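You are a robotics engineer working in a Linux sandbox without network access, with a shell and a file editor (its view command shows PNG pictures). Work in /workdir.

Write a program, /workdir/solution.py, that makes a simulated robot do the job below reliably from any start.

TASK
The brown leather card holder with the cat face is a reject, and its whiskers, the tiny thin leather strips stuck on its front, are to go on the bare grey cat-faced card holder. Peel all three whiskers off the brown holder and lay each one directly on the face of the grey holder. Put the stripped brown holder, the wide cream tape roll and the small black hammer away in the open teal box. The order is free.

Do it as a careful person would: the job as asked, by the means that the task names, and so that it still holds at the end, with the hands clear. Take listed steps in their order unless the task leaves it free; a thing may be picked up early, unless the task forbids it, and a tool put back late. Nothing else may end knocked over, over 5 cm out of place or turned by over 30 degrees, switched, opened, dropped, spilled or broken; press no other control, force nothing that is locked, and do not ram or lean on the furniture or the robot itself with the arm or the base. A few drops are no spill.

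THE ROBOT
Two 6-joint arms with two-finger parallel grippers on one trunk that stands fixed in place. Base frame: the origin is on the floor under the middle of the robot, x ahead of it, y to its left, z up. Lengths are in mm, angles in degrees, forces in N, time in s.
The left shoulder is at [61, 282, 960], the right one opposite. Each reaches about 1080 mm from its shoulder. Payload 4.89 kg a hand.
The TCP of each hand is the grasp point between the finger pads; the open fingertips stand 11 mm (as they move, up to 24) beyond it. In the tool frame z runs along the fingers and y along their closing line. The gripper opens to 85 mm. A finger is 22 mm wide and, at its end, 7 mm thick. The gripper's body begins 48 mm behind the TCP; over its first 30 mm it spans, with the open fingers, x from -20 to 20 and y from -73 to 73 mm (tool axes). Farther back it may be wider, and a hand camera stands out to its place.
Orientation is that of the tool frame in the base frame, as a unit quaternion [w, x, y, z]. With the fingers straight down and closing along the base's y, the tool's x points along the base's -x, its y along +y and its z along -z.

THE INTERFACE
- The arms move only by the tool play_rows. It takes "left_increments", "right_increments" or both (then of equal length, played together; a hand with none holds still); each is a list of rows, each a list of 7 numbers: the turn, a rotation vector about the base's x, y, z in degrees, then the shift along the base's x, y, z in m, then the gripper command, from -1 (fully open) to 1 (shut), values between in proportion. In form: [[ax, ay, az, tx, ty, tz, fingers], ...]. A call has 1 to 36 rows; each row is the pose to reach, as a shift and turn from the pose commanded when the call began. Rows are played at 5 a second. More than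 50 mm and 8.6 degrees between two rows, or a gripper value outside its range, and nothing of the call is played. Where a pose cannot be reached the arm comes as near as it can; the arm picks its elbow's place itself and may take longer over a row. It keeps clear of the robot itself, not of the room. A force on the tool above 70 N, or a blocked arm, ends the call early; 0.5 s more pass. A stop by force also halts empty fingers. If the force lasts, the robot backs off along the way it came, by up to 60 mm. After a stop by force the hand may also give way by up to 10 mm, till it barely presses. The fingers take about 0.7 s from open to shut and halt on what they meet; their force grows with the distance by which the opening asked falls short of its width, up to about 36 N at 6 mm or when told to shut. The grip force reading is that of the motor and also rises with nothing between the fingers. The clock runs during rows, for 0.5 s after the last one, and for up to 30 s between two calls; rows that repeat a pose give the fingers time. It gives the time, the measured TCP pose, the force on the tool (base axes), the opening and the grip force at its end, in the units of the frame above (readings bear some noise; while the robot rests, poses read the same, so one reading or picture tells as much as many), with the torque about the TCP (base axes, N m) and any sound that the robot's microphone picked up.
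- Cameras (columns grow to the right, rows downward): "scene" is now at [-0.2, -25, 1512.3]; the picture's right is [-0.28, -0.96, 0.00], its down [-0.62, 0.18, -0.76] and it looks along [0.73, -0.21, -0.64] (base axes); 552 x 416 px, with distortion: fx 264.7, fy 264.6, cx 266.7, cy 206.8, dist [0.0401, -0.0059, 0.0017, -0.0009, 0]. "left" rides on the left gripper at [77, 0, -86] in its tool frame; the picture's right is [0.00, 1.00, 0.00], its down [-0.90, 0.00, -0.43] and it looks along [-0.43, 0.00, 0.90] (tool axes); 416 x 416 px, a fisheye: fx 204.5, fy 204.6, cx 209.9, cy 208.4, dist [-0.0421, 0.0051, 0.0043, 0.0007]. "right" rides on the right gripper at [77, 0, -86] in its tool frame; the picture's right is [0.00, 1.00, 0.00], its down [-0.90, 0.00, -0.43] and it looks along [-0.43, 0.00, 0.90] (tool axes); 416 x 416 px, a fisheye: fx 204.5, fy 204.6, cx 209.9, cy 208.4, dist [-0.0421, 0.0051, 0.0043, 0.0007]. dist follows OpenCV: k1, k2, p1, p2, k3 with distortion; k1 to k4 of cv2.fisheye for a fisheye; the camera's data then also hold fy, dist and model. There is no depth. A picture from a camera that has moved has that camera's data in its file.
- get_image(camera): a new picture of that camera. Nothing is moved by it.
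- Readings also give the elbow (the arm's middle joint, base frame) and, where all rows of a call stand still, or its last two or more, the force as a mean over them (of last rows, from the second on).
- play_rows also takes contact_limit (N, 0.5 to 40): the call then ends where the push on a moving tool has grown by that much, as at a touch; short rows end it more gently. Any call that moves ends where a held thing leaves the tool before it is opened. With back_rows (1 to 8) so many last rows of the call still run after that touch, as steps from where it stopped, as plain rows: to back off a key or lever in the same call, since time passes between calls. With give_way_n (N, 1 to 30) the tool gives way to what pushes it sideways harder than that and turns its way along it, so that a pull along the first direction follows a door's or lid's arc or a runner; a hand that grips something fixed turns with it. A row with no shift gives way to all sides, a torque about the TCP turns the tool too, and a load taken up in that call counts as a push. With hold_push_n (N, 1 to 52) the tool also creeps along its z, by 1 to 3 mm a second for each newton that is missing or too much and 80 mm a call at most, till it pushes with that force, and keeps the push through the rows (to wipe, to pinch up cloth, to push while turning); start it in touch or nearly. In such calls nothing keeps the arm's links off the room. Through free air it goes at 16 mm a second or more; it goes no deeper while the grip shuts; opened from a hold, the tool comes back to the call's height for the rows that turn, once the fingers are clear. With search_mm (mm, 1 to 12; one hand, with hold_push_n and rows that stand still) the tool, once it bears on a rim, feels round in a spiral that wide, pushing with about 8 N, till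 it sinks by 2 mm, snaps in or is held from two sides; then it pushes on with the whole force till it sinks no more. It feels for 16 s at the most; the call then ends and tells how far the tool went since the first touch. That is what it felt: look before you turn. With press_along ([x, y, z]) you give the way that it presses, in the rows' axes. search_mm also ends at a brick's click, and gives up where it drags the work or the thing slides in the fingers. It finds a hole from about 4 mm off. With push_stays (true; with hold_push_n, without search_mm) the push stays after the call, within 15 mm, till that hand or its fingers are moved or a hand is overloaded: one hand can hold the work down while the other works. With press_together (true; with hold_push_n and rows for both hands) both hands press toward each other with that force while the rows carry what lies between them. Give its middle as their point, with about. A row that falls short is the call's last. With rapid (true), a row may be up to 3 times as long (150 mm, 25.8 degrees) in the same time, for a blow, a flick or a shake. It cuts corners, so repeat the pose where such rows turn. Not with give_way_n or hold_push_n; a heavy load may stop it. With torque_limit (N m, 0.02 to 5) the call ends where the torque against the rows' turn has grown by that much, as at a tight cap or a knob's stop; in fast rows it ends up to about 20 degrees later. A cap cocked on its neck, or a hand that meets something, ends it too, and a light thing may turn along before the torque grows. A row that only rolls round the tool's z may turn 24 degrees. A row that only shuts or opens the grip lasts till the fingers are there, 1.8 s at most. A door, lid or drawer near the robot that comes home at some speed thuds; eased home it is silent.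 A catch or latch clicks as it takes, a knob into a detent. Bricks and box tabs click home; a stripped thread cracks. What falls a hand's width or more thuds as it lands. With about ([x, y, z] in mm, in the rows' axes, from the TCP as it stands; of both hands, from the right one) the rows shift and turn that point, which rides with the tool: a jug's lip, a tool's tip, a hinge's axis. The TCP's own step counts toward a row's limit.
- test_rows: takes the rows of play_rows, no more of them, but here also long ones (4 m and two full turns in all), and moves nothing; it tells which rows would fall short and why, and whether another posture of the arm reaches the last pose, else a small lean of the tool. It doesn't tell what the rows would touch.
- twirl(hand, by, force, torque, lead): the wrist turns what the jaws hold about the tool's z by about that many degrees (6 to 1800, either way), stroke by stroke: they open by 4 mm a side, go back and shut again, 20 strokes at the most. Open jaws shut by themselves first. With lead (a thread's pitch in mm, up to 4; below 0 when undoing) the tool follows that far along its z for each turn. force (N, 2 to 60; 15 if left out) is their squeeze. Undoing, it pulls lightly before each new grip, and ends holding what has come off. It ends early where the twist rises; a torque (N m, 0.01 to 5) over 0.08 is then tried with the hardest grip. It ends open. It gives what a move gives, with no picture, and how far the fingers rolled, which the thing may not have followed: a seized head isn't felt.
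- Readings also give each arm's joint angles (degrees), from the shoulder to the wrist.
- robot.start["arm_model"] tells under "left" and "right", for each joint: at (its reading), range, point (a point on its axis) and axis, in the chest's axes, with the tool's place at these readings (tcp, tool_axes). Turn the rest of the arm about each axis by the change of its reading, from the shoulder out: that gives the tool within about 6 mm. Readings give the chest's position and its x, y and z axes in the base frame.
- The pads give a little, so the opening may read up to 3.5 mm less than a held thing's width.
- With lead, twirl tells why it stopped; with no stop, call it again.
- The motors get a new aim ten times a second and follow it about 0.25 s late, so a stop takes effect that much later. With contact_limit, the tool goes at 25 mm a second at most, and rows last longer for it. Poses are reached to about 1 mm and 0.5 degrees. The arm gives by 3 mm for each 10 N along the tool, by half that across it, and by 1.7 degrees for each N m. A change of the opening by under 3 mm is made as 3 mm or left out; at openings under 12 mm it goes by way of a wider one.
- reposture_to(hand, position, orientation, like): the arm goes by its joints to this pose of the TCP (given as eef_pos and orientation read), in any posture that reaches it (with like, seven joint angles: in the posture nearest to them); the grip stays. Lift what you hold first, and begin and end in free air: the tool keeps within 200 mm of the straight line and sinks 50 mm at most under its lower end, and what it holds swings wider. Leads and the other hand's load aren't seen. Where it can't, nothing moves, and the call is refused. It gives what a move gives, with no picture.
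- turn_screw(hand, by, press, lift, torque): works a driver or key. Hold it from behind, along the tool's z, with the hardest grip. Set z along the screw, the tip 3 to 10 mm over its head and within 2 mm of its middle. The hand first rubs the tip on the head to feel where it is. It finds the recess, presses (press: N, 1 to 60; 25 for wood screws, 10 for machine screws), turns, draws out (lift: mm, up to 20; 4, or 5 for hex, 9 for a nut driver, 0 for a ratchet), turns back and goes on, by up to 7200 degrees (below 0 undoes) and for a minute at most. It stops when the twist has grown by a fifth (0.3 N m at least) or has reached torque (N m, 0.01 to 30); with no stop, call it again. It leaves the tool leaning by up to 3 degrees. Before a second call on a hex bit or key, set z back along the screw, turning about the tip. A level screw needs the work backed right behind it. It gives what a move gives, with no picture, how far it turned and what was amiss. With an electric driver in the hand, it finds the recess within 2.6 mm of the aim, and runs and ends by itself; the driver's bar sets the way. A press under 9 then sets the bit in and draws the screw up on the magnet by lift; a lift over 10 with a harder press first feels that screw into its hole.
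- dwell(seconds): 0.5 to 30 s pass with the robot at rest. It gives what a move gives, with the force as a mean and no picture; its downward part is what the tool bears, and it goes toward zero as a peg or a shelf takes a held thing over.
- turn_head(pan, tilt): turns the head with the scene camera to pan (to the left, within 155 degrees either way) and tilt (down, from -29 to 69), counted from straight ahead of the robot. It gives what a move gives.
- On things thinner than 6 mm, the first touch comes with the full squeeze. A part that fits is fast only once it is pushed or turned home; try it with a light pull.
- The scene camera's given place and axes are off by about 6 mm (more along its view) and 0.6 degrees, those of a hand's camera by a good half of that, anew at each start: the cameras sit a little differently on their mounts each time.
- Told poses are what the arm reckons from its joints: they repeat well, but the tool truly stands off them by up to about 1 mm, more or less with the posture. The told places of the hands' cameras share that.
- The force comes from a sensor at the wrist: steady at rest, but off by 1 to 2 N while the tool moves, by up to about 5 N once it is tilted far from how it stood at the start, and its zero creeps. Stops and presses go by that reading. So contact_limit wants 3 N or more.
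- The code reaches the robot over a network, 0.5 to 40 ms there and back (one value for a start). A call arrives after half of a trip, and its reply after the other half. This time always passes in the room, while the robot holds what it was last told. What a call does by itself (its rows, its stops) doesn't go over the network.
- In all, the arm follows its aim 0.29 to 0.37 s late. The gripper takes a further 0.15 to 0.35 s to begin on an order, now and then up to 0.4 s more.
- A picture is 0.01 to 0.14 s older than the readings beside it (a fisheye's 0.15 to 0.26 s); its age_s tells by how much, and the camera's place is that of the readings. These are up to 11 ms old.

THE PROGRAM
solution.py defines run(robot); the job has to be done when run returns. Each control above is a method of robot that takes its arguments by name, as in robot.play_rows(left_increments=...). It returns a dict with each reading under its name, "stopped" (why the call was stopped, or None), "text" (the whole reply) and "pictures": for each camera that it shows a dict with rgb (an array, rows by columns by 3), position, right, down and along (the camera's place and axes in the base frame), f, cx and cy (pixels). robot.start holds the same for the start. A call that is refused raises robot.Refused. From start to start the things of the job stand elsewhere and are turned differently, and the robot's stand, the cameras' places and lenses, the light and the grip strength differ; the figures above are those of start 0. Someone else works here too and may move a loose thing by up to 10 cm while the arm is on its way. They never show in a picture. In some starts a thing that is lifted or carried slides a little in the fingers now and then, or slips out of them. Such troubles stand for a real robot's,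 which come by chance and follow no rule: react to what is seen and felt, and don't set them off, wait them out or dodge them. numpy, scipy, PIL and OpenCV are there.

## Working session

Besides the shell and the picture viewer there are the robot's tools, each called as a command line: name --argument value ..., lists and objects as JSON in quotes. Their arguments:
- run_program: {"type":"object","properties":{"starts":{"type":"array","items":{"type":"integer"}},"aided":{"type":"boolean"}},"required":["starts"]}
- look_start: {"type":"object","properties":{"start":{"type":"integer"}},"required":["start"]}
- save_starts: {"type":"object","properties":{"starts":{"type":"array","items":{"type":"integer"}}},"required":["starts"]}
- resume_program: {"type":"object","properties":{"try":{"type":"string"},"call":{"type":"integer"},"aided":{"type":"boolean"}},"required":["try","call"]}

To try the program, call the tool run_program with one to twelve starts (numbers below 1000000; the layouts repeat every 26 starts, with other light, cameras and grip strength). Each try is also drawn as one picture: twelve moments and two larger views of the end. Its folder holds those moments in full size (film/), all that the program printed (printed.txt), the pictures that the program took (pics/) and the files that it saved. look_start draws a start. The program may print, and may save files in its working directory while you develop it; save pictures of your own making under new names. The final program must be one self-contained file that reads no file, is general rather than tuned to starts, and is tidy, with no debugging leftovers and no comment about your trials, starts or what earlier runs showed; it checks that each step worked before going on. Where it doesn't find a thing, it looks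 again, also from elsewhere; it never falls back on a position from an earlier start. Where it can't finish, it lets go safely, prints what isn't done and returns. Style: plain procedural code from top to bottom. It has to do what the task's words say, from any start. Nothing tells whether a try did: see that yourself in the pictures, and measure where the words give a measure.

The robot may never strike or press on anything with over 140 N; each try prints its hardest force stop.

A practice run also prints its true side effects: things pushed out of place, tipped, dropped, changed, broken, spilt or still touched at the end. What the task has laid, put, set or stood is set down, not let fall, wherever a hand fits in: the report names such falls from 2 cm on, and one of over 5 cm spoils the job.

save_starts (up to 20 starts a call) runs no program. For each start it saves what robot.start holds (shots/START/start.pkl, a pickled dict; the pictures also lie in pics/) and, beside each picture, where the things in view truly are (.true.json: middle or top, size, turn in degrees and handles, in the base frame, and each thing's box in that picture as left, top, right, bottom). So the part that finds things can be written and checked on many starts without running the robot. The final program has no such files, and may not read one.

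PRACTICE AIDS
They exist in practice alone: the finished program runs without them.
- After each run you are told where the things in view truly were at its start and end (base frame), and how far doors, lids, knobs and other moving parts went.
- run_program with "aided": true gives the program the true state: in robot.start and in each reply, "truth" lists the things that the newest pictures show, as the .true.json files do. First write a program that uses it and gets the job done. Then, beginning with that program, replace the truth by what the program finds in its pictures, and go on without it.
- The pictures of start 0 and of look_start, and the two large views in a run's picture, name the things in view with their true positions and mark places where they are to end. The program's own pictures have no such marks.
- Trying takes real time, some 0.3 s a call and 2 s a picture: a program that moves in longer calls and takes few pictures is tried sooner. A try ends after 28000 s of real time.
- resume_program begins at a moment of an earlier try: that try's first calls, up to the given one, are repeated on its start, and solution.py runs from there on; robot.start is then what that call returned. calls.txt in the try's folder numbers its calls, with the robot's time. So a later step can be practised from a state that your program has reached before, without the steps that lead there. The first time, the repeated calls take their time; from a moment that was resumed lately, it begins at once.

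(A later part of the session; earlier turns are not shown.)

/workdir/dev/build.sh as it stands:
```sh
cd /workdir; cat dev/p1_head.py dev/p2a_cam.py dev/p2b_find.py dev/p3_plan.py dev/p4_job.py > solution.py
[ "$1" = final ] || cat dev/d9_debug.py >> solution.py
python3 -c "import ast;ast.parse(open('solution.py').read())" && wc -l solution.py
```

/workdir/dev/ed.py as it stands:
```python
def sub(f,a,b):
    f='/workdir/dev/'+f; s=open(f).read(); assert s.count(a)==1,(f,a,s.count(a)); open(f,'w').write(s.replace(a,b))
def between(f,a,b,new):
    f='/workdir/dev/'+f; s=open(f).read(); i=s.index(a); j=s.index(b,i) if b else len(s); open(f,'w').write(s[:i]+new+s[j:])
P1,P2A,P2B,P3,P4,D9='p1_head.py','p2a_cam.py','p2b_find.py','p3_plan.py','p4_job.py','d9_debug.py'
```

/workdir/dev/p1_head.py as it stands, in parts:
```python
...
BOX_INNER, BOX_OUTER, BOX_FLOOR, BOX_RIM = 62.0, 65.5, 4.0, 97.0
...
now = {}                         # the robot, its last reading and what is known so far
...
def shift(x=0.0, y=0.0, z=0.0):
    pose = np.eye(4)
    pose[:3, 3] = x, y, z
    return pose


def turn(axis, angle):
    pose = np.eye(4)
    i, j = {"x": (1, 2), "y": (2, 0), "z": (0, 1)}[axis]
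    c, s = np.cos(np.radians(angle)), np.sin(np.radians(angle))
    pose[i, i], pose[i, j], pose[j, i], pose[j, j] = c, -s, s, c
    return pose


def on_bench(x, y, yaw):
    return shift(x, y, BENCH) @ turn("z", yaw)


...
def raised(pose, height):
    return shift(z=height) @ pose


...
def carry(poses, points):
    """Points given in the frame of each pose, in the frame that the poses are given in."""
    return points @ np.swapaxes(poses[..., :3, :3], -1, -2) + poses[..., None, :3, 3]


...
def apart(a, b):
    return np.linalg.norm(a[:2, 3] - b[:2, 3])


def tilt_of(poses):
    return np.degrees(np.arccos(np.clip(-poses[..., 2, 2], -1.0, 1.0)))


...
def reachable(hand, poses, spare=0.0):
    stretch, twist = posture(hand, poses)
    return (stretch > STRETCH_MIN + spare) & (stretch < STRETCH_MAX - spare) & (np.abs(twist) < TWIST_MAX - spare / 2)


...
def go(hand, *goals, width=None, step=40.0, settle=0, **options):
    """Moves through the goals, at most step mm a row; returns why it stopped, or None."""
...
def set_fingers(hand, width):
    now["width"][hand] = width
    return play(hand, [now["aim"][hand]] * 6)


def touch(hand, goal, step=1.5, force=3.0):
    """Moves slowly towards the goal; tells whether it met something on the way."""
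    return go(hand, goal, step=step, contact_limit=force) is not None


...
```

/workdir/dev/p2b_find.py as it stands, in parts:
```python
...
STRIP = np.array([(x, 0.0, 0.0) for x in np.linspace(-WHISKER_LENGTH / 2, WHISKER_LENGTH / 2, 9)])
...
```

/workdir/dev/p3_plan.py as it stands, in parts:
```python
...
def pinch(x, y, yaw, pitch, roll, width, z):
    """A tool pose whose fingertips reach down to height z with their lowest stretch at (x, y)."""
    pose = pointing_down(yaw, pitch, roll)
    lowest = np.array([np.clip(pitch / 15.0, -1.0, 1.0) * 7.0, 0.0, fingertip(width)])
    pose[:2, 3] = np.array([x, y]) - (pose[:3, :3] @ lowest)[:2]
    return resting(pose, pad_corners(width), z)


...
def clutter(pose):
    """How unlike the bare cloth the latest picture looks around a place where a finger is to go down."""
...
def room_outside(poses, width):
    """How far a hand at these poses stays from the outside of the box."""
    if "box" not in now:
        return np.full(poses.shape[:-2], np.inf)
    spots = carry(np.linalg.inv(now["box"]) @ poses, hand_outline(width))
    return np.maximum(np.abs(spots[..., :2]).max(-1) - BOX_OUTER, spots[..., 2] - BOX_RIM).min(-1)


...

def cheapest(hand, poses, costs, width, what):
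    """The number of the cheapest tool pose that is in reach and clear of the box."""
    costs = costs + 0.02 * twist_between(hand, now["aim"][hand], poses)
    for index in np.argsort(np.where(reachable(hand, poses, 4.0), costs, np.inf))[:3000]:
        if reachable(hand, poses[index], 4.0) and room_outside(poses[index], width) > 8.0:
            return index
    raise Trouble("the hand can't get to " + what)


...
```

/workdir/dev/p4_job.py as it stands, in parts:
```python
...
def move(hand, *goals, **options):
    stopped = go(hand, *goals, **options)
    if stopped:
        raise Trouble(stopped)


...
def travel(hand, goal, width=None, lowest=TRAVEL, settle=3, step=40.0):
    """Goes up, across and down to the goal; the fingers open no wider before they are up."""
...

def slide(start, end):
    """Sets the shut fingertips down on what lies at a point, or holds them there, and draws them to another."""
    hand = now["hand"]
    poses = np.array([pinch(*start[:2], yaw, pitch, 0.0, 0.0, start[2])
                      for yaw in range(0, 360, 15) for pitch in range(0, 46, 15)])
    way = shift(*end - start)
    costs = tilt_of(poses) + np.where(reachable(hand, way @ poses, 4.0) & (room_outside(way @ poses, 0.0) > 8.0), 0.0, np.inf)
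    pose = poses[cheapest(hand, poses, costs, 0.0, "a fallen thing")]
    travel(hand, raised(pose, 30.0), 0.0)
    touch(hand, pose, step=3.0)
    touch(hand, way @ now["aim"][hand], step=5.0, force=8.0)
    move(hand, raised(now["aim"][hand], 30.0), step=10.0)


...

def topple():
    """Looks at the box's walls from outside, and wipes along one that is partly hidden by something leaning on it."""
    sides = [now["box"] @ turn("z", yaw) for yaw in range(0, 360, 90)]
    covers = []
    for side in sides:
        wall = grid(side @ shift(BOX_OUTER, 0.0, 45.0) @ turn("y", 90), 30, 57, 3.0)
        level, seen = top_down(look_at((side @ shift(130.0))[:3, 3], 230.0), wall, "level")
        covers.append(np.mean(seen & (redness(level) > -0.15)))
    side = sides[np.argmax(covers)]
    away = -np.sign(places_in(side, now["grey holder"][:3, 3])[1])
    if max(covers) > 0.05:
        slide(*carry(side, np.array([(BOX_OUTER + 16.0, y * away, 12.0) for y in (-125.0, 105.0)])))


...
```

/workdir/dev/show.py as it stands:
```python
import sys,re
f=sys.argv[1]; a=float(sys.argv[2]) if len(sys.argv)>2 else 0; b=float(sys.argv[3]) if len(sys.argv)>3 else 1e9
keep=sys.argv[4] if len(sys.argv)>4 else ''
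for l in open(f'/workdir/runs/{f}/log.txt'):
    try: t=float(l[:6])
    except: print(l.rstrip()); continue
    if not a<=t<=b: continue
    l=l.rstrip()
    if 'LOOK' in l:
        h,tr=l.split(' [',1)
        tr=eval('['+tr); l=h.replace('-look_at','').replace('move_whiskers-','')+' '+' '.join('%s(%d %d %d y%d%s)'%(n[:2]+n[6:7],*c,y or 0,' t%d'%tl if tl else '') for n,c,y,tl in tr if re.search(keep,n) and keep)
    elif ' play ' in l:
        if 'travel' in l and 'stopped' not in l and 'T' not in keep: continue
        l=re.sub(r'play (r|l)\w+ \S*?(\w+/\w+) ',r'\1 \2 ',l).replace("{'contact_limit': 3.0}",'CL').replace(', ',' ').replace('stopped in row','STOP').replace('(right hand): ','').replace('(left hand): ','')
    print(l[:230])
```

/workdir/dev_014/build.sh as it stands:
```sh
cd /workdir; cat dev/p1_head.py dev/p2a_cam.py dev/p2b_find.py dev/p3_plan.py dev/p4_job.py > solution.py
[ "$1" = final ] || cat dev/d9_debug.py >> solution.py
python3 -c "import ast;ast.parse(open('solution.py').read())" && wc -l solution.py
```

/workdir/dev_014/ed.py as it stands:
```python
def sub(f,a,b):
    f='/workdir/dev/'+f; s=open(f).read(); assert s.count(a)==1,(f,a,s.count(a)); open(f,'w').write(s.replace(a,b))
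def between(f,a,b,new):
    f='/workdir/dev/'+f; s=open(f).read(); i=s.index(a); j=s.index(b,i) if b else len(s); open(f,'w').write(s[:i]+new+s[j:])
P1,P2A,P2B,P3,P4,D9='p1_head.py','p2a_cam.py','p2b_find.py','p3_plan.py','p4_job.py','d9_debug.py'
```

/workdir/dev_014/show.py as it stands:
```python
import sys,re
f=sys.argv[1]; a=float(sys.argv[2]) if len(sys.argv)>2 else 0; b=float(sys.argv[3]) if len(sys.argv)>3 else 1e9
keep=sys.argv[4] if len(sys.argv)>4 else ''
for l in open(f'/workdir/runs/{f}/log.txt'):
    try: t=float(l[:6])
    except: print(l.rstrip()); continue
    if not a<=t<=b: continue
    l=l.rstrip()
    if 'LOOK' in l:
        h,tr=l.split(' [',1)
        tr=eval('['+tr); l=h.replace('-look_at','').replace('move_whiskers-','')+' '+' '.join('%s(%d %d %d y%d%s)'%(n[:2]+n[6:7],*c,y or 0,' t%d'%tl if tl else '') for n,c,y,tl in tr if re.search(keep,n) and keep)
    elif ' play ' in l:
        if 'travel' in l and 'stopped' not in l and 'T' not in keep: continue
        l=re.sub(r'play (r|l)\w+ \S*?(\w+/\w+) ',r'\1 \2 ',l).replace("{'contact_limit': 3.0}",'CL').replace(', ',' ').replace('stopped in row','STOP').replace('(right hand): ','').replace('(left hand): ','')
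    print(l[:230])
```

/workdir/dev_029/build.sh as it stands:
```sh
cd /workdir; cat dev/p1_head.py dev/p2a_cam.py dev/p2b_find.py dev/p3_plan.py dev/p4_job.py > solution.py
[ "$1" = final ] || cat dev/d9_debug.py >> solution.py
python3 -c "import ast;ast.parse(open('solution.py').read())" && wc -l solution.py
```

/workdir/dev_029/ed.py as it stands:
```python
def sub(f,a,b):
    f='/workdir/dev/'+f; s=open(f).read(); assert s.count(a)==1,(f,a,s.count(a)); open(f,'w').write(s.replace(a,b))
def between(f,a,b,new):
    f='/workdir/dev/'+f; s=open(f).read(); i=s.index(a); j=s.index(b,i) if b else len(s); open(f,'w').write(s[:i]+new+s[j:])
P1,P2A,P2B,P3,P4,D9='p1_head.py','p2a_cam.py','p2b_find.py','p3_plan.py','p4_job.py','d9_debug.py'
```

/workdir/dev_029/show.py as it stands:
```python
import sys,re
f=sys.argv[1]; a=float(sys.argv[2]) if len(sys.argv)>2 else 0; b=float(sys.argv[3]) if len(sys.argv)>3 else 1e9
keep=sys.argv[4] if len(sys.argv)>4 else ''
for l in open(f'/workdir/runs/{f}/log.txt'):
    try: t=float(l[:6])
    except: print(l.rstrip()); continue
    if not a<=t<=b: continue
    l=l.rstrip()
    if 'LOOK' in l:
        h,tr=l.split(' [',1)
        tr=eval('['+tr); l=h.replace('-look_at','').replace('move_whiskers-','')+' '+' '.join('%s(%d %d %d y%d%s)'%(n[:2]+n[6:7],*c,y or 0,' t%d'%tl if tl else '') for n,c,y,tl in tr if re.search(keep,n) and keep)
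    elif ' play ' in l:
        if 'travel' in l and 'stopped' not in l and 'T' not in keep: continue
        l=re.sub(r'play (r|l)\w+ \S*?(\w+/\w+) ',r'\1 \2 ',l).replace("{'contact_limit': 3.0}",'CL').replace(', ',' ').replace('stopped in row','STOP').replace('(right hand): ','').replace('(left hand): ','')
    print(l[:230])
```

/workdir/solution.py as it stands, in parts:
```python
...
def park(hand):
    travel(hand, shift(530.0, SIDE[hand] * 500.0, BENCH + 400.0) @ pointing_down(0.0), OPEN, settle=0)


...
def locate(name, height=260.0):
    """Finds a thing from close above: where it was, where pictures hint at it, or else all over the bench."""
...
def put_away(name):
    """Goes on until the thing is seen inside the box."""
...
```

```bash
cd /workdir; ls runs | tail -12; python3 dev/show.py 033_start39 0 1000 'hamm|gift' | cut -c1-210 | head -130
```

```text
028_start31
028_start36
029_start38
029_start39
029_start40
029_start41
029_start43
029_start44
030_start41
031_start41
032_start39
033_start39
 304.0 LOOK 01_is_in_box-locate-follow gio(806 107 798 y-58)
 304.0   spot box (806.0 106.4 750.0 y32) 0.92
 304.0   spot box (806.1 106.6 750.0 y32) 0.92
 306.7 LOOK 02_is_in_box-locate-follow gio(806 107 798 y-58)
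 306.7   spot box (806.0 106.4 750.0 y32) 0.95
 309.4 LOOK 03_is_in_box-follow 
 309.4   spot hammer (995.2 -37.7 750.0 y-137) 0.47
 309.4   spot hammer (836.8 1.6 750.0 y51) 0.88
 312.8 LOOK 04_is_in_box-follow gio(806 107 798 y-58)
 312.8   spot hammer (836.5 2.3 750.0 y53) 0.98
 314.6 LOOK 05_put_away-locate-follow gio(806 107 798 y-58)
 314.6   spot hammer (836.5 1.9 750.0 y53) 0.98
 322.1 LOOK 06_put_away-take gio(806 107 798 y-58)
 322.1   spot hammer (815.9 20.2 750.0 y-134) 0.42
 322.1   glance hammer 0.87 0.26 d3.5 True
 322.1   still hammer (836.5 1.9 750.0 y53) (836.5 1.9 750.0 y53) 0.37 True
 325.1 r take/touch 10 {'contact_limit': 6.0} [858.9 13.8 793.2] goal [858.8 14.1 793.4] tilt 31 F [1.4 1.8 -0.6] T [-0.17 0.19 0.12] w 28.1
 327.1 r take/touch 7 CL [859.0 13.9 781.4] goal [858.8 14.1 781.4] tilt 31 F [0.6 2.0 -0.7] T [-0.18 0.13 0.07] w 28.1
 329.4 r take/set_fingers 6  [859.0 13.9 781.6] goal [858.8 14.1 781.4] tilt 31 F [1.3 3.0 -0.2] T [-0.21 0.22 0.1] w 14.4
 330.9 r lower_into_box/bring 14  [859.4 13.9 888.1] goal [811.1 120.4 970.4] tilt 60 F [1.5 1.7 -1.4] T [-0.11 0.24 0.13] w 0.0 STOP 5 the held thing left the tool;
 330.9 TROUBLE stopped in row 5 (right hand): the held thing left the tool; the commanded pose is now the measured one
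 332.8 r recover/set_fingers 6  [859.3 13.9 888.4] goal [859.4 13.9 888.1] tilt 31 F [0.5 1.7 -1.7] T [-0.08 0.13 0.06] w 0.0
 335.1 r release/set_fingers 6  [859.3 14.0 888.5] goal [859.4 13.9 888.1] tilt 31 F [0.7 1.4 -1.3] T [-0.08 0.15 0.07] w 10.8
 336.2 r recover/recover 2  [859.1 13.9 920.1] goal [859.4 13.9 920.0] tilt 31 F [0.9 1.7 -1.1] T [-0.12 0.15 0.06] w 10.8
 338.5 LOOK 07_put_away-is_in_box-locate-follow gio(806 107 798 y-58)
 338.5   spot box (805.8 106.8 750.0 y33) 0.94
 340.6 LOOK 08_put_away-is_in_box-follow gio(806 107 798 y-58)
 340.6   spot hammer (835.4 14.7 750.0 y48) 0.95
 352.0 LOOK 09_put_away-take gio(806 107 798 y-58)
 352.0   still hammer (835.4 14.7 750.0 y48) (835.0 14.7 750.0 y47) 0.87 True
 354.8 r take/touch 10 {'contact_limit': 6.0} [829.5 -6.7 793.4] goal [829.2 -6.6 792.7] tilt 26 F [0.8 2.0 -1.1] T [-0.19 0.15 0.11] w 28.3
 356.8 r take/touch 7 CL [828.8 -6.6 780.7] goal [829.2 -6.6 780.7] tilt 26 F [0.7 1.3 -0.2] T [-0.13 0.11 0.08] w 28.3
 359.5 r take/set_fingers 6  [829.2 -6.9 782.3] goal [829.2 -6.6 780.7] tilt 26 F [0.4 1.5 2.1] T [-0.2 0.1 0.09] w 11.2
 360.9 r lower_into_box/bring 14  [829.0 -7.1 837.7] goal [569.1 124.5 903.7] tilt 26 F [0.4 1.5 -0.6] T [-0.17 0.09 0.05] w 0.0 STOP 4 the held thing left the tool;
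 360.9 TROUBLE stopped in row 4 (right hand): the held thing left the tool; the commanded pose is now the measured one
 362.8 r recover/set_fingers 6  [828.9 -6.9 837.6] goal [829.0 -7.1 837.7] tilt 26 F [0.3 1.7 -0.8] T [-0.17 0.07 0.05] w 0.0
 365.0 r release/set_fingers 6  [828.9 -6.9 837.6] goal [829.0 -7.1 837.7] tilt 26 F [0.1 1.5 -1.0] T [-0.14 0.06 0.03] w 10.8
 366.5 r recover/recover 4  [828.8 -6.7 920.3] goal [829.0 -7.1 920.0] tilt 26 F [0.6 1.8 -1.1] T [-0.16 0.14 0.06] w 10.8
 368.6 LOOK 10_put_away-is_in_box-locate-follow gio(805 108 798 y-57)
 368.6   spot box (804.4 108.1 750.0 y33) 0.86
 370.9 LOOK 11_put_away-is_in_box-follow gio(805 108 798 y-57)
 370.9   spot hammer (833.3 17.4 750.0 y47) 0.79
 370.9   spot hammer (833.5 17.5 750.0 y47) 0.79
 375.8 LOOK 12_put_away-is_in_box-follow gio(805 108 798 y-57)
 375.8   spot hammer (833.6 17.1 750.0 y47) 0.68
 375.8   spot hammer (833.5 17.2 750.0 y47) 0.68
 378.6 LOOK 13_put_away-is_in_box-locate-follow gio(805 108 798 y-57)
 378.6   spot hammer (833.2 17.1 750.0 y47) 0.67
 378.6   spot hammer (1004.3 209.0 750.0 y-135) 0.63
 383.6 LOOK 14_put_away-is_in_box-locate-follow gio(805 108 798 y-57)
 383.6   spot hammer (1086.1 293.2 750.0 y-135) 0.65
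 383.6   spot hammer (1189.4 395.2 750.0 y-136) 0.72
 386.4 LOOK 15_put_away-is_in_box-locate-follow gio(805 108 798 y-57)
 386.4   spot hammer (1189.4 397.8 750.0 y-135) 0.71
 386.4   spot hammer (926.9 537.5 750.0 y-135) 0.75
 390.1 LOOK 16_put_away-is_in_box-locate-follow gio(805 108 798 y-57)
 390.1   spot hammer (981.8 599.5 750.0 y-135) 0.67
 390.1   spot hammer (701.2 697.1 750.0 y-135) 0.79
 393.8 LOOK 17_put_away-is_in_box-locate-follow gio(805 108 798 y-57)
 393.8   spot hammer (580.0 618.4 750.0 y-136) 0.55
 393.8   spot hammer (874.5 500.9 750.0 y45) 0.64
 399.1 LOOK 18_put_away-is_in_box-locate gio(805 108 798 y-57)
 399.1   spot hammer (553.2 160.2 750.0 y46) 0.79
 403.6 LOOK 19_put_away-is_in_box-locate-follow 
 403.6   spot hammer (520.3 43.3 750.0 y-45) 0.55
 403.6   spot hammer (543.6 19.8 750.0 y135) 0.64
 406.7 LOOK 20_put_away-is_in_box-locate-follow gio(805 108 798 y-57)
 406.7   spot hammer (584.1 -27.4 750.0 y-46) 0.59
 406.7   spot hammer (584.6 -27.8 750.0 y-46) 0.59
 409.4 LOOK 21_put_away-is_in_box-locate-follow gio(805 108 798 y-57)
 409.4   spot hammer (585.8 -28.7 750.0 y-46) 0.60
 409.4   spot hammer (730.0 -174.3 750.0 y134) 0.62
 412.9 LOOK 22_put_away-is_in_box-locate-follow gio(805 108 798 y-57)
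 412.9   spot hammer (617.1 -62.0 750.0 y-43) 0.60
 412.9   spot hammer (567.8 170.4 750.0 y-134) 0.71
 418.6 LOOK 23_put_away-is_in_box-locate-follow 
 418.6   spot hammer (529.4 37.7 750.0 y-45) 0.62
 418.6   spot hammer (732.7 229.7 750.0 y-134) 0.70
 422.3 LOOK 24_put_away-is_in_box-locate gio(805 108 798 y-57)
 422.3   spot hammer (832.8 18.2 750.0 y47) 0.93
 425.3 LOOK 25_put_away-is_in_box-locate-follow gio(805 108 798 y-57)
 425.3   spot hammer (833.6 17.2 750.0 y47) 0.67
 425.3   spot hammer (833.8 17.3 750.0 y47) 0.67
 435.9 LOOK 26_put_away-is_in_box-locate-follow gio(805 108 798 y-57)
 435.9   spot hammer (832.8 17.3 750.0 y47) 0.94
 447.7 LOOK 27_put_away-take gio(805 108 798 y-57)
 447.7   spot hammer (833.2 16.2 750.0 y45) 0.57
 447.7   glance hammer 0.53 0.43 d7.8 False
 447.7 TROUBLE the hammer is not where it was
 449.6 r recover/recover 4  [827.1 -3.9 919.4] goal [826.7 -4.0 920.0] tilt 26 F [0.9 1.7 -0.7] T [-0.17 0.16 0.08] w 28.1
 451.7 LOOK 28_put_away-is_in_box-locate-follow gio(805 108 798 y-57)
 451.7   spot box (804.6 107.7 750.0 y33) 0.87
 454.0 LOOK 29_put_away-is_in_box-follow gio(805 108 798 y-57)
 454.0   spot hammer (832.8 17.3 750.0 y47) 0.79
 454.0   spot hammer (832.9 17.2 750.0 y47) 0.79
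 458.9 LOOK 30_put_away-is_in_box-follow gio(805 108 798 y-57)
 458.9   spot hammer (833.4 17.0 750.0 y47) 0.67
 458.9   spot hammer (826.4 23.7 750.0 y47) 0.63
 461.3 LOOK 31_put_away-is_in_box-locate-follow gio(805 108 798 y-57)
 461.3   spot hammer (833.3 17.1 750.0 y47) 0.67
 461.3   spot hammer (826.5 23.7 750.0 y47) 0.63
 471.7 LOOK 32_put_away-is_in_box-locate-follow gio(805 108 798 y-57)
 471.7   spot hammer (832.5 17.7 750.0 y47) 0.95
 488.2 r slide/touch 11 CL [835.6 12.6 790.9] goal [835.5 12.5 776.5] tilt 30 F [0.8 1.5 -0.2] T [-0.13 0.12 0.08] w 0.0 STOP 8 the force on the tool changed
 490.5 r slide/touch 8 {'contact_limit': 8.0} [853.1 -17.7 790.7] goal [853.1 -17.7 790.9] tilt 30 F [0.9 2.3 -1.7] T [-0.18 0.22 0.14] w 0.0
 492.0 r slide_clear/slide 4  [853.3 -18.2 820.9] goal [853.1 -17.7 820.9] tilt 30 F [0.6 2.6 -1.4] T [-0.24 0.16 0.11] w 0.0
 492.0 TROUBLE the fingers had no room around the hammer
 493.8 r recover/recover 5  [839.5 -24.3 920.1] goal [839.7 -24.5 920.0] tilt 30 F [0.7 2.5 -0.7] T [-0.25 0.16 0.13] w 0.0
 496.7 LOOK 33_put_away-is_in_box-locate-follow gio(805 108 798 y-57)
 496.7   spot box (804.8 107.5 750.0 y33) 0.96
 499.1 LOOK 34_put_away-is_in_box-follow gio(805 108 798 y-57)
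 499.1   spot hammer (826.4 23.6 750.0 y47) 0.62
 499.1   spot hammer (833.2 17.3 750.0 y47) 0.66
 509.4 LOOK 35_put_away-is_in_box-follow gio(805 108 798 y-57)
 509.4   spot hammer (832.7 17.8 750.0 y47) 0.94
 521.4 LOOK 36_put_away-take gio(805 108 798 y-57)
 521.4   spot hammer (833.1 16.5 750.0 y45) 0.55
 521.4   glance hammer 0.52 0.42 d7.5 False
 521.4 TROUBLE the hammer is not where it was
 523.3 r recover/recover 4  [826.7 -3.1 920.1] goal [826.7 -3.5 920.0] tilt 26 F [0.8 2.7 -1.3] T [-0.27 0.17 0.11] w 28.1
 525.4 LOOK 37_put_away-is_in_box-locate-follow gio(805 108 798 y-57)
 525.4   spot box (804.6 108.3 750.0 y33) 0.88
 527.6 LOOK 38_put_away-is_in_box-follow gio(805 108 798 y-57)
 527.6   spot hammer (832.9 17.3 750.0 y47) 0.80
 527.6   spot hammer (833.0 17.1 750.0 y47) 0.80
 532.5 LOOK 39_put_away-is_in_box-follow gio(805 108 798 y-57)
 532.5   spot hammer (833.4 17.1 750.0 y47) 0.67
 532.5   spot hammer (833.3 17.0 750.0 y47) 0.67
 535.1 LOOK 40_put_away-is_in_box-locate-follow gio(805 108 798 y-57)
 535.1   spot hammer (826.6 23.7 750.0 y47) 0.62
```

```bash
cd /workdir; grep -n -E " 36[5-9]\.| 37[01]\." runs/033_start39/calls.txt | cut -c1-120; python3 - <<'E'
exec(open('dev/ed.py').read())
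between(P4,'def slide(start, end):','def topple():','''def slide(starts, way):
    """Lowers the shut fingertips at one of the points and draws them level, pressing on what they came down on."""
    hand = now["hand"]
    poses = np.array([pinch(*start[:2], yaw, pitch, 0.0, 0.0, start[2])
                      for start in starts for yaw in range(0, 360, 15) for pitch in range(0, 46, 15)])
    ends = shift(*way) @ poses
    costs = tilt_of(poses) + np.where(reachable(hand, ends, 4.0) & (room_outside(ends, 0.0) > 3.0), 0.0, np.inf)
    pose = poses[cheapest(hand, poses, costs - np.minimum(room_outside(poses, 0.0), 12.0), 0.0, "a fallen thing", 3.0)]
    travel(hand, raised(pose, 30.0), 0.0)
    if touch(hand, pose, step=3.0):
        go(hand, now["aim"][hand], shift(*way) @ now["aim"][hand], step=4.0, hold_push_n=7.0, press_along=[0.0, 0.0, -1.0])
    else:
        touch(hand, shift(*way) @ pose, step=5.0, force=8.0)
    move(hand, raised(now["aim"][hand], 30.0), step=10.0)


def slide_clear(name):
    """Slides a thing that the fingers can't get around towards open ground."""
    ways = [on_bench(*now[name][:2, 3], yaw) for yaw in range(0, 360, 30)]
    way = min(ways, key=lambda way: clutter(way @ shift(80.0) @ turn("z", 90)) - 0.3 * apart(way @ shift(80.0), now["box"]))
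    slide(carry(now[name], 3.0 * STRIP - STRIP[-1] * (name == "hammer")), 45.0 * way[:3, 0])
    now["failed"].clear()


''')
sub(P4,'''        slide(*carry(side, np.array([(BOX_OUTER + 16.0, y * away, 12.0) for y in (-125.0, 105.0)])))''','''        slide(carry(side, np.array([(BOX_OUTER + 16.0, -125.0 * away, 12.0)])), 230.0 * away * side[:3, 1])''')
sub(P3,'def cheapest(hand, poses, costs, width, what):','def cheapest(hand, poses, costs, width, what, room=8.0):')
sub(P3,'room_outside(poses[index], width) > 8.0:','room_outside(poses[index], width) > room:')
E
sed -n '/^def cheapest/,/^def relief/p' dev/p3_plan.py
```

```text
177:177 365.0 s play_rows
178:178 366.5 s play_rows
179:179 368.6 s play_rows
180:180 368.6 s get_image
181:181 370.9 s play_rows
182:182 370.9 s get_image
def cheapest(hand, poses, costs, width, what, room=8.0):
    """The number of the cheapest tool pose that is in reach and clear of the box."""
    costs = costs + 0.02 * twist_between(hand, now["aim"][hand], poses)
    for index in np.argsort(np.where(reachable(hand, poses, 4.0), costs, np.inf))[:3000]:
        if reachable(hand, poses[index], 4.0) and room_outside(poses[index], width) > room:
            return index
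    raise Trouble("the hand can't get to " + what)


def relief(points, whiskers=(), margin=0.0):
```

```bash
cd /workdir; sh dev/build.sh && python3 dev/mk_resume.py 033_start39 9 "['tape roll','brown holder']" <<'E'
locate("box", 290.0)
locate("hammer")
slide_clear("hammer")
put_away("hammer")
park(now["hand"])
E
tail -22 solution.py | cut -c1-200 | grep -n "for f in"
```

```text
1570 solution.py
9:    for f in []:
```

resume_program --try "033_start39" --call 178 --aided true

```text
start 39: the program ran to its end; ended at 736 s after 170 calls; force stops 0; side effects: gift box was pushed out of place; picture: runs/034_start39/film.png
truly, at the start (base frame, mm): cat card holder middle [685.0, 22.0, 753.0], turned -59.0 degrees; brown cat holder middle [574.0, 150.0, 753.0], turned -45.0 degrees; double-sided tape roll middle [738.0, 178.0, 762.0], turned -45.0 degrees; small hammer middle [876.0, -165.0, 758.0], turned 19.0 degrees; folded leather liner sheet middle [649.0, 413.0, 759.0], its own corners [[411.0, 439.0, 758.0], [413.0, 436.0, 757.0], [628.0, 651.0, 757.0], [626.0, 654.0, 759.0]], 52% lying open; folded faux leather middle [662.0, 408.0, 758.0], its own corners [[529.0, 328.0, 761.0], [411.0, 434.0, 754.0], [628.0, 651.0, 755.0], [626.0, 654.0, 761.0]], 59% lying open; faux leather sheet middle [659.0, 413.0, 753.0], its own corners [[427.0, 444.0, 753.0], [687.0, 171.0, 753.0], [893.0, 387.0, 753.0], [631.0, 648.0, 753.0]], 100% lying open; faux leather sheet middle [660.0, 411.0, 751.0], its own corners [[427.0, 444.0, 751.0], [686.0, 167.0, 751.0], [895.0, 385.0, 751.0], [631.0, 648.0, 751.0]], 100% lying open; leather offcut middle [466.0, 284.0, 751.0], turned -45.0 degrees; leather offcut middle [463.0, 274.0, 752.0],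 turned -45.0 degrees; leather offcut middle [451.0, 256.0, 752.0], turned -45.0 degrees; leather offcut middle [447.0, 272.0, 752.0], turned -45.0 degrees; leather offcut middle [422.0, 315.0, 751.0], turned -45.0 degrees; leather offcut middle [428.0, 258.0, 750.0], turned -45.0 degrees; leather offcut middle [410.0, 280.0, 751.0], turned -45.0 degrees; tape liner scrap middle [403.0, 284.0, 752.0], turned -44.0 degrees
truly, at the end (base frame, mm): crooked brown whisker middle [687.0, -8.0, 756.0], turned -29.0 degrees; cat card holder middle [685.0, 22.0, 753.0], turned -59.0 degrees; brown whisker middle [672.0, 46.0, 756.0], turned -57.0 degrees; brown whisker middle [654.0, 35.0, 756.0], turned 121.0 degrees; brown cat holder middle [811.0, 107.0, 757.0], turned -54.0 degrees; double-sided tape roll middle [795.0, 98.0, 770.0], turned -80.0 degrees; small hammer middle [805.0, 123.0, 817.0], turned 76.0 degrees; folded leather liner sheet middle [649.0, 413.0, 758.0], its own corners [[411.0, 439.0, 758.0], [413.0, 436.0, 757.0], [628.0, 651.0, 757.0], [626.0, 654.0, 759.0]], 52% lying open; folded faux leather middle [662.0, 408.0, 758.0], its own corners [[529.0, 328.0, 761.0], [411.0, 434.0, 754.0], [628.0, 651.0, 755.0], [626.0, 654.0, 761.0]], 59% lying open; faux leather sheet middle [659.0, 413.0, 753.0], its own corners [[427.0, 444.0, 753.0], [687.0, 171.0, 753.0], [893.0, 387.0, 753.0], [631.0, 648.0, 753.0]], 100% lying open; faux leather sheet middle [660.0, 411.0, 751.0], its own corners [[427.0, 444.0, 751.0], [686.0, 167.0, 751.0], [895.0, 385.0, 751.0], [631.0, 648.0, 751.0]], 100% lying open
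truly, parts that move: table drawer slides from 0 (shut) to 280 (open) mm: 0 at the start, 0 to 0 on the way, 0 at the end
Trying again: stopped in row 5 (right hand): the held thing left the tool; the commanded pose is now the measured one
Trying again: stopped in row 5 (right hand): the held thing left the tool; the commanded pose is now the measured one
Trying again: stopped in row 6 (right hand): the held thing left the tool; the commanded pose is now the measured one
Trying again: the fingers had no room around the hammer
Trying again: the hammer is not between the fingers
Trying again: the hammer won't go into the box as it is held
end 736 s
```

```bash
cd /workdir; python3 dev/show.py 034_start39 0 1000 'hamm' | grep -v "recover\|release" | cut -c1-200 | awk '!/LOOK/' | head -90
```

```text
 369.7   spot box (804.4 108.1 750.0 y33) 0.88
 372.0   spot hammer (833.4 17.1 750.0 y46) 0.77
 372.0   spot hammer (833.3 17.1 750.0 y46) 0.77
 376.9   spot hammer (826.4 23.5 750.0 y47) 0.61
 376.9   spot hammer (1004.1 209.0 750.0 y-135) 0.61
 382.3   spot hammer (1087.6 294.9 750.0 y-136) 0.63
 382.3   spot hammer (1186.8 392.3 750.0 y-135) 0.70
 385.1   spot hammer (1188.3 396.5 750.0 y-135) 0.72
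 385.1   spot hammer (925.2 534.9 750.0 y-135) 0.79
 388.8   spot hammer (982.5 599.8 750.0 y-135) 0.67
 388.8   spot hammer (977.9 195.1 750.0 y45) 0.71
 393.1   spot hammer (833.2 17.1 750.0 y47) 0.85
 396.0   spot hammer (833.0 17.6 750.0 y47) 0.94
 402.3 r slide/touch 11 CL [797.9 -20.6 788.7] goal [797.4 -20.3 774.2] tilt 0 F [1.3 0.6 1.2] T [-0.08 0.14 0.02] w 0.0 STOP 8 the force on the tool changed
 405.6 r slide_clear/slide 13 {'hold_push_n': 7.0 'press_along': [0.0 0.0 -1.0]} [819.7 -57.8 788.5] goal [820.4 -59.6 788.7] tilt 0 F [-1.4 3.3 7.1] T [-0.03 0.16 -0.01] w 0.0
 407.1 r slide_clear/slide 4  [820.7 -59.3 814.4] goal [819.7 -57.8 818.5] tilt 0 F [0.2 0.1 -0.6] T [-0.03 0.02 -0.03] w 0.0
 410.1   spot hammer (853.2 -18.2 750.0 y49) 0.96
 423.7   spot hammer (947.4 -48.9 750.0 y33) 0.40
 423.7   glance hammer 0.90 0.27 d0.7 True
 423.7   still hammer (853.2 -18.2 750.0 y49) (853.2 -18.2 750.0 y49) 0.39 True
 426.9 r take/touch 10 {'contact_limit': 6.0} [875.6 -8.2 793.4] goal [876.3 -7.7 793.4] tilt 31 F [0.8 1.9 -0.2] T [-0.21 0.11 0.09] w 28.1
 429.0 r take/touch 7 CL [875.8 -8.2 781.4] goal [876.3 -7.7 781.4] tilt 31 F [0.8 2.5 -0.3] T [-0.26 0.16 0.1] w 27.6
 431.3 r take/set_fingers 6  [875.8 -8.2 781.6] goal [876.3 -7.7 781.4] tilt 31 F [1.1 2.9 0.4] T [-0.26 0.21 0.09] w 14.4
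 433.0 r lower_into_box/bring 14  [875.3 -7.7 895.0] goal [809.3 122.2 970.4] tilt 60 F [0.5 2.1 -1.4] T [-0.15 0.12 0.03] w 0.0 STOP 5 the held thing left the tool;
 433.0 TROUBLE stopped in row 5 (right hand): the held thing left the tool; the commanded pose is now the measured one
 440.6   spot box (804.8 107.5 750.0 y33) 0.95
 443.0   spot hammer (850.3 -1.0 750.0 y45) 0.97
 450.9   spot hammer (837.4 40.3 750.0 y46) 0.51
 450.9   glance hammer 0.88 0.27 d1.0 True
 450.9   still hammer (850.3 -1.0 750.0 y45) (850.3 -1.0 750.0 y45) 0.38 True
 454.0 r take/touch 10 {'contact_limit': 6.0} [874.0 8.2 793.9] goal [874.0 8.0 793.4] tilt 31 F [0.4 1.8 -0.8] T [-0.15 0.08 0.03] w 28.1
 456.1 r take/touch 7 CL [873.9 8.2 781.5] goal [874.0 8.0 781.4] tilt 31 F [0.7 2.1 0.6] T [-0.23 0.13 0.1] w 28.1
 458.4 r take/set_fingers 6  [873.8 8.1 781.4] goal [874.0 8.0 781.4] tilt 31 F [0.6 1.7 -0.4] T [-0.17 0.16 0.08] w 14.8
 459.9 r lower_into_box/bring 14  [874.1 7.4 895.8] goal [809.6 121.6 970.4] tilt 60 F [0.1 2.3 -0.8] T [-0.2 0.06 0.0] w 0.0 STOP 5 the held thing left the tool;
 459.9 TROUBLE stopped in row 5 (right hand): the held thing left the tool; the commanded pose is now the measured one
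 467.3   spot box (804.8 107.5 750.0 y33) 0.94
 469.7   spot hammer (853.0 13.9 750.0 y35) 0.96
 477.1   spot hammer (875.2 113.5 750.0 y116) 0.42
 477.1   glance hammer 0.91 0.27 d0.8 True
 477.1   still hammer (853.0 13.9 750.0 y35) (853.0 13.9 750.0 y35) 0.39 True
 480.3 r take/touch 10 {'contact_limit': 6.0} [877.7 18.9 793.6] goal [878.0 18.6 793.4] tilt 31 F [0.8 2.5 -0.7] T [-0.25 0.13 0.06] w 28.1
 482.3 r take/touch 7 CL [877.8 18.9 781.5] goal [878.0 18.6 781.4] tilt 31 F [1.0 2.0 0.5] T [-0.24 0.19 0.09] w 28.1
 484.6 r take/set_fingers 6  [877.8 18.9 781.4] goal [878.0 18.6 781.4] tilt 31 F [1.2 2.0 -0.1] T [-0.24 0.22 0.09] w 14.8
 486.2 r lower_into_box/bring 15  [876.9 19.4 901.6] goal [809.6 121.6 970.4] tilt 60 F [1.2 2.4 -1.3] T [-0.19 0.17 0.06] w 0.0 STOP 6 the held thing left the tool;
 486.2 TROUBLE stopped in row 6 (right hand): the held thing left the tool; the commanded pose is now the measured one
 493.8   spot box (804.4 108.8 750.0 y33) 0.94
 495.9   spot hammer (854.7 29.6 750.0 y32) 0.93
 521.7   calibrate True [ 4.3 -0.7 -6.6] [-0.4   0.02  0.18]
 527.4   spot box (804.0 109.1 750.0 y32) 0.93
 529.4   spot hammer (739.1 -61.7 750.0 y-134) 0.43
 529.4   spot hammer (1014.6 223.7 750.0 y-133) 0.54
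 532.8   spot hammer (1087.6 298.5 750.0 y-135) 0.68
 536.7   spot hammer (1090.3 309.2 750.0 y-134) 0.56
 536.7   spot hammer (1090.0 309.0 750.0 y-135) 0.56
 541.1   spot hammer (972.5 181.5 750.0 y44) 0.48
 541.1   spot hammer (880.3 494.7 750.0 y45) 0.61
 545.3   spot hammer (881.2 509.3 750.0 y45) 0.42
 545.3   spot hammer (691.7 700.2 750.0 y45) 0.71
 549.3   spot hammer (687.4 703.9 750.0 y45) 0.43
 549.3   spot hammer (878.5 510.8 750.0 y45) 0.59
 553.8   spot hammer (882.1 507.5 750.0 y45) 0.45
 553.8   spot hammer (694.6 695.7 750.0 y46) 0.79
 559.2   spot hammer (854.8 28.8 750.0 y32) 0.92
 562.7   spot hammer (853.9 29.9 750.0 y32) 0.88
 570.6 l slide/touch 11 CL [806.6 -2.8 790.8] goal [806.8 -2.8 776.5] tilt 30 F [-0.4 -0.3 1.3] T [-0.06 -0.01 -0.01] w 0.0 STOP 8 the force on the tool changed
 573.9 l slide_clear/slide 13 {'hold_push_n': 7.0 'press_along': [0.0 0.0 -1.0]} [829.1 -41.1 790.6] goal [829.1 -41.8 790.8] tilt 30 F [-1.9 2.4 6.2] T [0.02 0.02 -0.01] w 0.0
 575.4 l slide_clear/slide 4  [829.2 -41.6 817.4] goal [829.1 -41.1 820.6] tilt 30 F [-0.2 0.4 0.1] T [-0.04 -0.01 -0.04] w 0.0
 575.4 TROUBLE the fingers had no room around the hammer
 579.3   spot box (803.4 110.3 750.0 y33) 0.88
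 581.5   spot hammer (870.1 1.2 750.0 y42) 0.97
 602.9   calibrate True [ 1.3  0.9 12.6] [0.08 0.23 0.2 ]
 607.9   spot box (804.6 109.4 750.0 y33) 0.91
 610.3   spot hammer (871.3 1.5 750.0 y42) 0.96
 618.6   spot hammer (943.4 -53.4 750.0 y34) 0.42
 618.6   glance hammer 0.81 0.24 d1.9 True
 618.6   still hammer (871.3 1.5 750.0 y42) (871.3 1.5 750.0 y42) 0.35 True
 621.7 r take/touch 10 {'contact_limit': 6.0} [895.4 9.8 793.3] goal [895.4 9.5 793.4] tilt 31 F [0.8 2.4 -0.1] T [-0.28 0.13 0.08] w 27.6
 623.1 r take/touch 7 CL [895.6 9.7 789.6] goal [895.4 9.5 781.4] tilt 31 F [0.6 2.2 0.0] T [-0.25 0.11 0.06] w 27.6 STOP 4 the force on the tool changed
 624.0 r put_away/take 1  [895.7 9.7 789.6] goal [895.6 9.7 789.6] tilt 31 F [0.7 2.2 -0.1] T [-0.25 0.13 0.07] w 27.6
 626.5 r take/set_fingers 6  [895.6 9.7 789.6] goal [895.6 9.7 789.6] tilt 31 F [0.9 2.5 0.0] T [-0.3 0.15 0.08] w 0.0
 626.5 TROUBLE the hammer is not between the fingers
 634.9   spot box (805.1 107.9 750.0 y33) 0.94
 637.3   spot hammer (870.0 1.8 750.0 y43) 0.95
 649.7   still hammer (870.0 1.8 750.0 y43) (869.7 3.9 750.0 y43) 0.82 True
 652.5 r take/touch 10 {'contact_limit': 6.0} [847.7 -17.0 789.0] goal [847.6 -16.9 788.8] tilt 40 F [-0.2 1.2 -0.6] T [-0.1 -0.04 -0.09] w 27.6
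 654.5 r take/touch 7 CL [847.6 -17.0 776.8] goal [847.6 -16.9 776.8] tilt 40 F [-0.4 1.7 -0.4] T [-0.15 -0.05 -0.13] w 27.6
 656.8 r take/set_fingers 6  [847.6 -17.0 776.8] goal [847.6 -16.9 776.8] tilt 40 F [-1.0 1.7 -0.1] T [-0.22 -0.07 -0.2] w 12.0
 660.5 r lower_into_box/bring 15  [557.1 123.2 899.6] goal [557.6 123.5 899.8] tilt 40 F [0.5 1.7 -2.3] T [-0.12 0.08 -0.04] w 12.0
 660.5 TROUBLE the hammer won't go into the box as it is held
 673.0   spot box (804.2 110.0 750.0 y33) 0.00
```

```bash
cd /workdir; python3 - <<'E'
import glob,re
for f in sorted(glob.glob('runs/0[12]*/log.txt')):
    L=open(f).read().splitlines()
    for i,l in enumerate(L):
        m=re.search(r'take/set_fingers.*\[([\d\. ,-]+)\] goal.*tilt (\d+).* w ([\d.]+)',l)
        if m and 'whisker' not in l and 7<float(m[3])<25:
            nxt=[x for x in L[i+1:i+12] if 'TROUBLE' in x or 'release' in x][:1]
            t=re.search(r'tilt (\d+)',L[i+1])
            print(f[5:-8],m[1].split(',')[-1],'tilt',m[2],'->',t[1] if t else '','w',m[3],(nxt[0][:60] if nxt and 'TROUBLE' in nxt[0] else 'ok'))
E
```

```text
010_start0  777.9 tilt 30 -> 30 w 12.1  561.2 TROUBLE stopped in row 5 (right hand): the held thing
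010_start20  781.0 tilt 30 -> 30 w 7.1 ok
010_start20  781.0 tilt 23 -> 23 w 15.0 ok
010_start3  778.0 tilt 30 -> 30 w 12.1 ok
012_start10  777.9 tilt 30 -> 30 w 12.0 ok
012_start11  778.5 tilt 12 -> 12 w 14.8  325.5 TROUBLE the box is not where it was
012_start11  777.9 tilt 12 -> 12 w 14.8  356.7 TROUBLE the box is not where it was
012_start11  778.8 tilt 12 -> 12 w 14.8  398.6 TROUBLE the box is not where it was
012_start11  778.3 tilt 12 -> 12 w 14.8  436.5 TROUBLE stopped in row 6 (right hand): the held thing
012_start11  778.2 tilt 12 -> 12 w 14.8  469.9 TROUBLE the box is not where it was
012_start11  778.6 tilt 12 -> 12 w 14.8  544.5 TROUBLE the box is not where it was
012_start11  778.7 tilt 12 -> 12 w 14.8  587.9 TROUBLE the box is not where it was
012_start12  778.3 tilt 30 -> 30 w 12.1 ok
012_start13  778.4 tilt 12 -> 12 w 14.9  247.7 TROUBLE the box is not where it was
012_start13  777.7 tilt 12 -> 12 w 14.9  279.6 TROUBLE the box is not where it was
012_start13  777.9 tilt 12 -> 12 w 14.9  311.6 TROUBLE the box is not where it was
012_start13  777.9 tilt 12 -> 12 w 14.9  343.4 TROUBLE the box is not where it was
012_start13  778.2 tilt 12 -> 12 w 14.9  375.4 TROUBLE the box is not where it was
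012_start14  778.4 tilt 30 -> 30 w 12.0 ok
012_start4  777.8 tilt 30 -> 30 w 12.0  260.6 TROUBLE stopped in row 4 (right hand): the held thing
012_start4  777.6 tilt 30 -> 30 w 12.0 ok
012_start5  775.6 tilt 0 -> 0 w 15.1  903.1 TROUBLE the box is not where it was
012_start5  775.4 tilt 0 -> 0 w 15.1  977.3 TROUBLE the box is not where it was
012_start5  775.8 tilt 0 -> 0 w 15.1 1020.9 TROUBLE the box is not where it was
012_start5  775.4 tilt 0 -> 0 w 15.1 1063.9 TROUBLE the box is not where it was
012_start5  775.8 tilt 0 -> 0 w 15.1 1107.0 TROUBLE the box is not where it was
012_start5  776.1 tilt 0 -> 0 w 15.1 1150.6 TROUBLE the box is not where it was
012_start5  775.9 tilt 0 -> 0 w 15.1 1193.5 TROUBLE the box is not where it was
012_start6  778.0 tilt 20 -> 20 w 15.1 ok
012_start9  778.3 tilt 40 -> 40 w 12.0 ok
014_start0  778.9 tilt 30 -> 30 w 12.1 ok
014_start11  777.9 tilt 12 -> 12 w 14.8  776.8 TROUBLE the box is not where it was
014_start11  778.3 tilt 12 -> 12 w 14.8  830.6 TROUBLE the box is not where it was
014_start11  778.3 tilt 12 -> 12 w 14.8  862.8 TROUBLE the box is not where it was
014_start11  777.9 tilt 12 -> 12 w 14.8  895.1 TROUBLE the box is not where it was
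014_start11  778.6 tilt 12 -> 12 w 14.8  926.7 TROUBLE the box is not where it was
014_start11  778.4 tilt 12 -> 12 w 14.8  958.6 TROUBLE the box is not where it was
014_start12  778.3 tilt 30 -> 30 w 12.1 ok
014_start5  777.5 tilt 10 -> 10 w 15.1 ok
014_start7  779.3 tilt 41 -> 41 w 12.8 ok
014_start9  778.4 tilt 40 -> 40 w 12.0 ok
017_start0  777.4 tilt 30 -> 30 w 12.1 ok
017_start11  778.6 tilt 12 -> 12 w 14.8 ok
017_start12  777.7 tilt 20 -> 20 w 15.2 ok
017_start15  777.1 tilt 30 -> 30 w 12.1 ok
017_start16  778.3 tilt 30 -> 30 w 12.0 ok
017_start4  778.1 tilt 30 -> 30 w 12.0 ok
018_start0  777.4 tilt 30 -> 30 w 12.1 ok
018_start11  778.5 tilt 12 -> 12 w 14.8 ok
018_start11  778.0 tilt 12 -> 12 w 14.8 ok
018_start12  777.2 tilt 20 -> 20 w 15.2 ok
018_start12  777.4 tilt 20 -> 20 w 15.2 ok
018_start16  777.7 tilt 30 -> 30 w 12.0 ok
018_start16  777.6 tilt 30 -> 30 w 12.0 ok
019_start0  778.7 tilt 30 -> 20 w 12.1 ok
019_start11  778.3 tilt 12 -> 46 w 14.8 ok
019_start12  777.4 tilt 30 -> 10 w 12.1 ok
019_start16  777.3 tilt 30 -> 10 w 12.0 ok
019_start17  777.1 tilt 10 -> 30 w 15.2 ok
019_start19  778.4 tilt 20 -> 18 w 15.3 ok
021_start21  778.8 tilt 30 -> 10 w 12.0 ok
021_start22  776.7 tilt 10 -> 17 w 15.2 ok
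021_start23  776.4 tilt 10 -> 55 w 15.2 ok
021_start24  778.2 tilt 40 -> 5 w 12.2 ok
021_start25  777.2 tilt 40 -> 0 w 15.1 ok
021_start42  777.4 tilt 30 -> 10 w 11.9 ok
025_start26  777.9 tilt 30 -> 20 w 11.8  276.0 TROUBLE stopped in row 5 (right hand): the held thing
025_start27  778.6 tilt 30 -> 10 w 12.2 ok
025_start28  777.1 tilt 40 -> 5 w 14.9 ok
025_start29  777.8 tilt 30 -> 10 w 11.9 ok
025_start30  778.0 tilt 30 -> 19 w 12.0 ok
025_start31  775.2 tilt 0 -> 45 w 14.9  261.2 TROUBLE stopped in row 9 (right hand): the held thing
025_start31  777.3 tilt 10 -> 35 w 15.2  291.1 TROUBLE stopped in row 7 (right hand): the held thing
025_start31  776.4 tilt 10 -> 35 w 15.2 ok
026_start12  777.7 tilt 30 -> 10 w 12.1  447.2 TROUBLE stopped in row 13 (right hand): the held thin
026_start12  777.6 tilt 30 -> 10 w 12.1 ok
026_start25  776.3 tilt 40 -> 0 w 15.1 ok
026_start25  777.3 tilt 40 -> 0 w 12.1 ok
026_start26  778.4 tilt 30 -> 20 w 11.8  384.2 TROUBLE stopped in row 19 (right hand): the held thin
026_start26  778.2 tilt 30 -> 10 w 11.8 ok
026_start30  774.9 tilt 40 ->  w 12.0  423.2 TROUBLE the brown holder is not between the fingers
026_start30  778.1 tilt 30 -> 19 w 12.0  710.6 TROUBLE stopped in row 9 (right hand): the held thing
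026_start30  781.9 tilt 26 -> 30 w 13.5  785.0 TROUBLE stopped in row 4 (right hand): the held thing
026_start30  781.2 tilt 26 -> 30 w 14.0  837.7 TROUBLE stopped in row 4 (right hand): the held thing
026_start31  775.4 tilt 0 -> 45 w 15.2  696.5 TROUBLE stopped in row 15 (right hand): the held thin
026_start31  775.2 tilt 0 -> 45 w 14.9 ok
026_start4  777.6 tilt 30 -> 19 w 12.0  470.4 TROUBLE stopped in row 16 (right hand): the held thin
027_start32  778.3 tilt 30 -> 20 w 11.9 ok
027_start33  777.8 tilt 40 -> 5 w 12.0 ok
027_start34  777.4 tilt 40 -> 5 w 12.0 ok
027_start35  778.4 tilt 40 -> 5 w 12.0 ok
027_start36  777.1 tilt 40 -> 5 w 15.2 ok
027_start37  778.0 tilt 12 -> 46 w 14.7 ok
028_start11  777.9 tilt 12 -> 46 w 14.8 ok
028_start11  777.6 tilt 10 -> 55 w 15.2 ok
028_start16  778.1 tilt 30 -> 10 w 12.0  695.5 TROUBLE stopped in row 9 (right hand): the held thing
028_start16  777.5 tilt 20 -> 20 w 15.2 ok
028_start17  777.0 tilt 10 -> 30 w 15.2 ok
028_start30  778.0 tilt 30 -> 19 w 12.0  459.9 TROUBLE stopped in row 12 (right hand): the held thin
028_start30  777.0 tilt 10 -> 55 w 15.1 ok
028_start31  775.5 tilt 0 -> 45 w 15.2  553.2 TROUBLE stopped in row 15 (right hand): the held thin
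028_start31  775.4 tilt 0 -> 40 w 14.9 ok
029_start38  777.6 tilt 30 -> 10 w 12.0 ok
029_start39  779.4 tilt 16 -> 51 w 14.8  295.3 TROUBLE stopped in row 6 (right hand): the held thing
029_start40  777.7 tilt 30 -> 10 w 12.0 ok
029_start41  774.8 tilt 40 ->  w 12.4  247.4 TROUBLE the brown holder is not between the fingers
029_start41  779.2 tilt 40 ->  w 13.7  386.6 TROUBLE the brown holder is not between the fingers
029_start41  778.1 tilt 30 -> 10 w 12.0 ok
029_start43  776.9 tilt 10 -> 30 w 15.1 ok
029_start44  776.7 tilt 30 -> 10 w 12.0 ok
```

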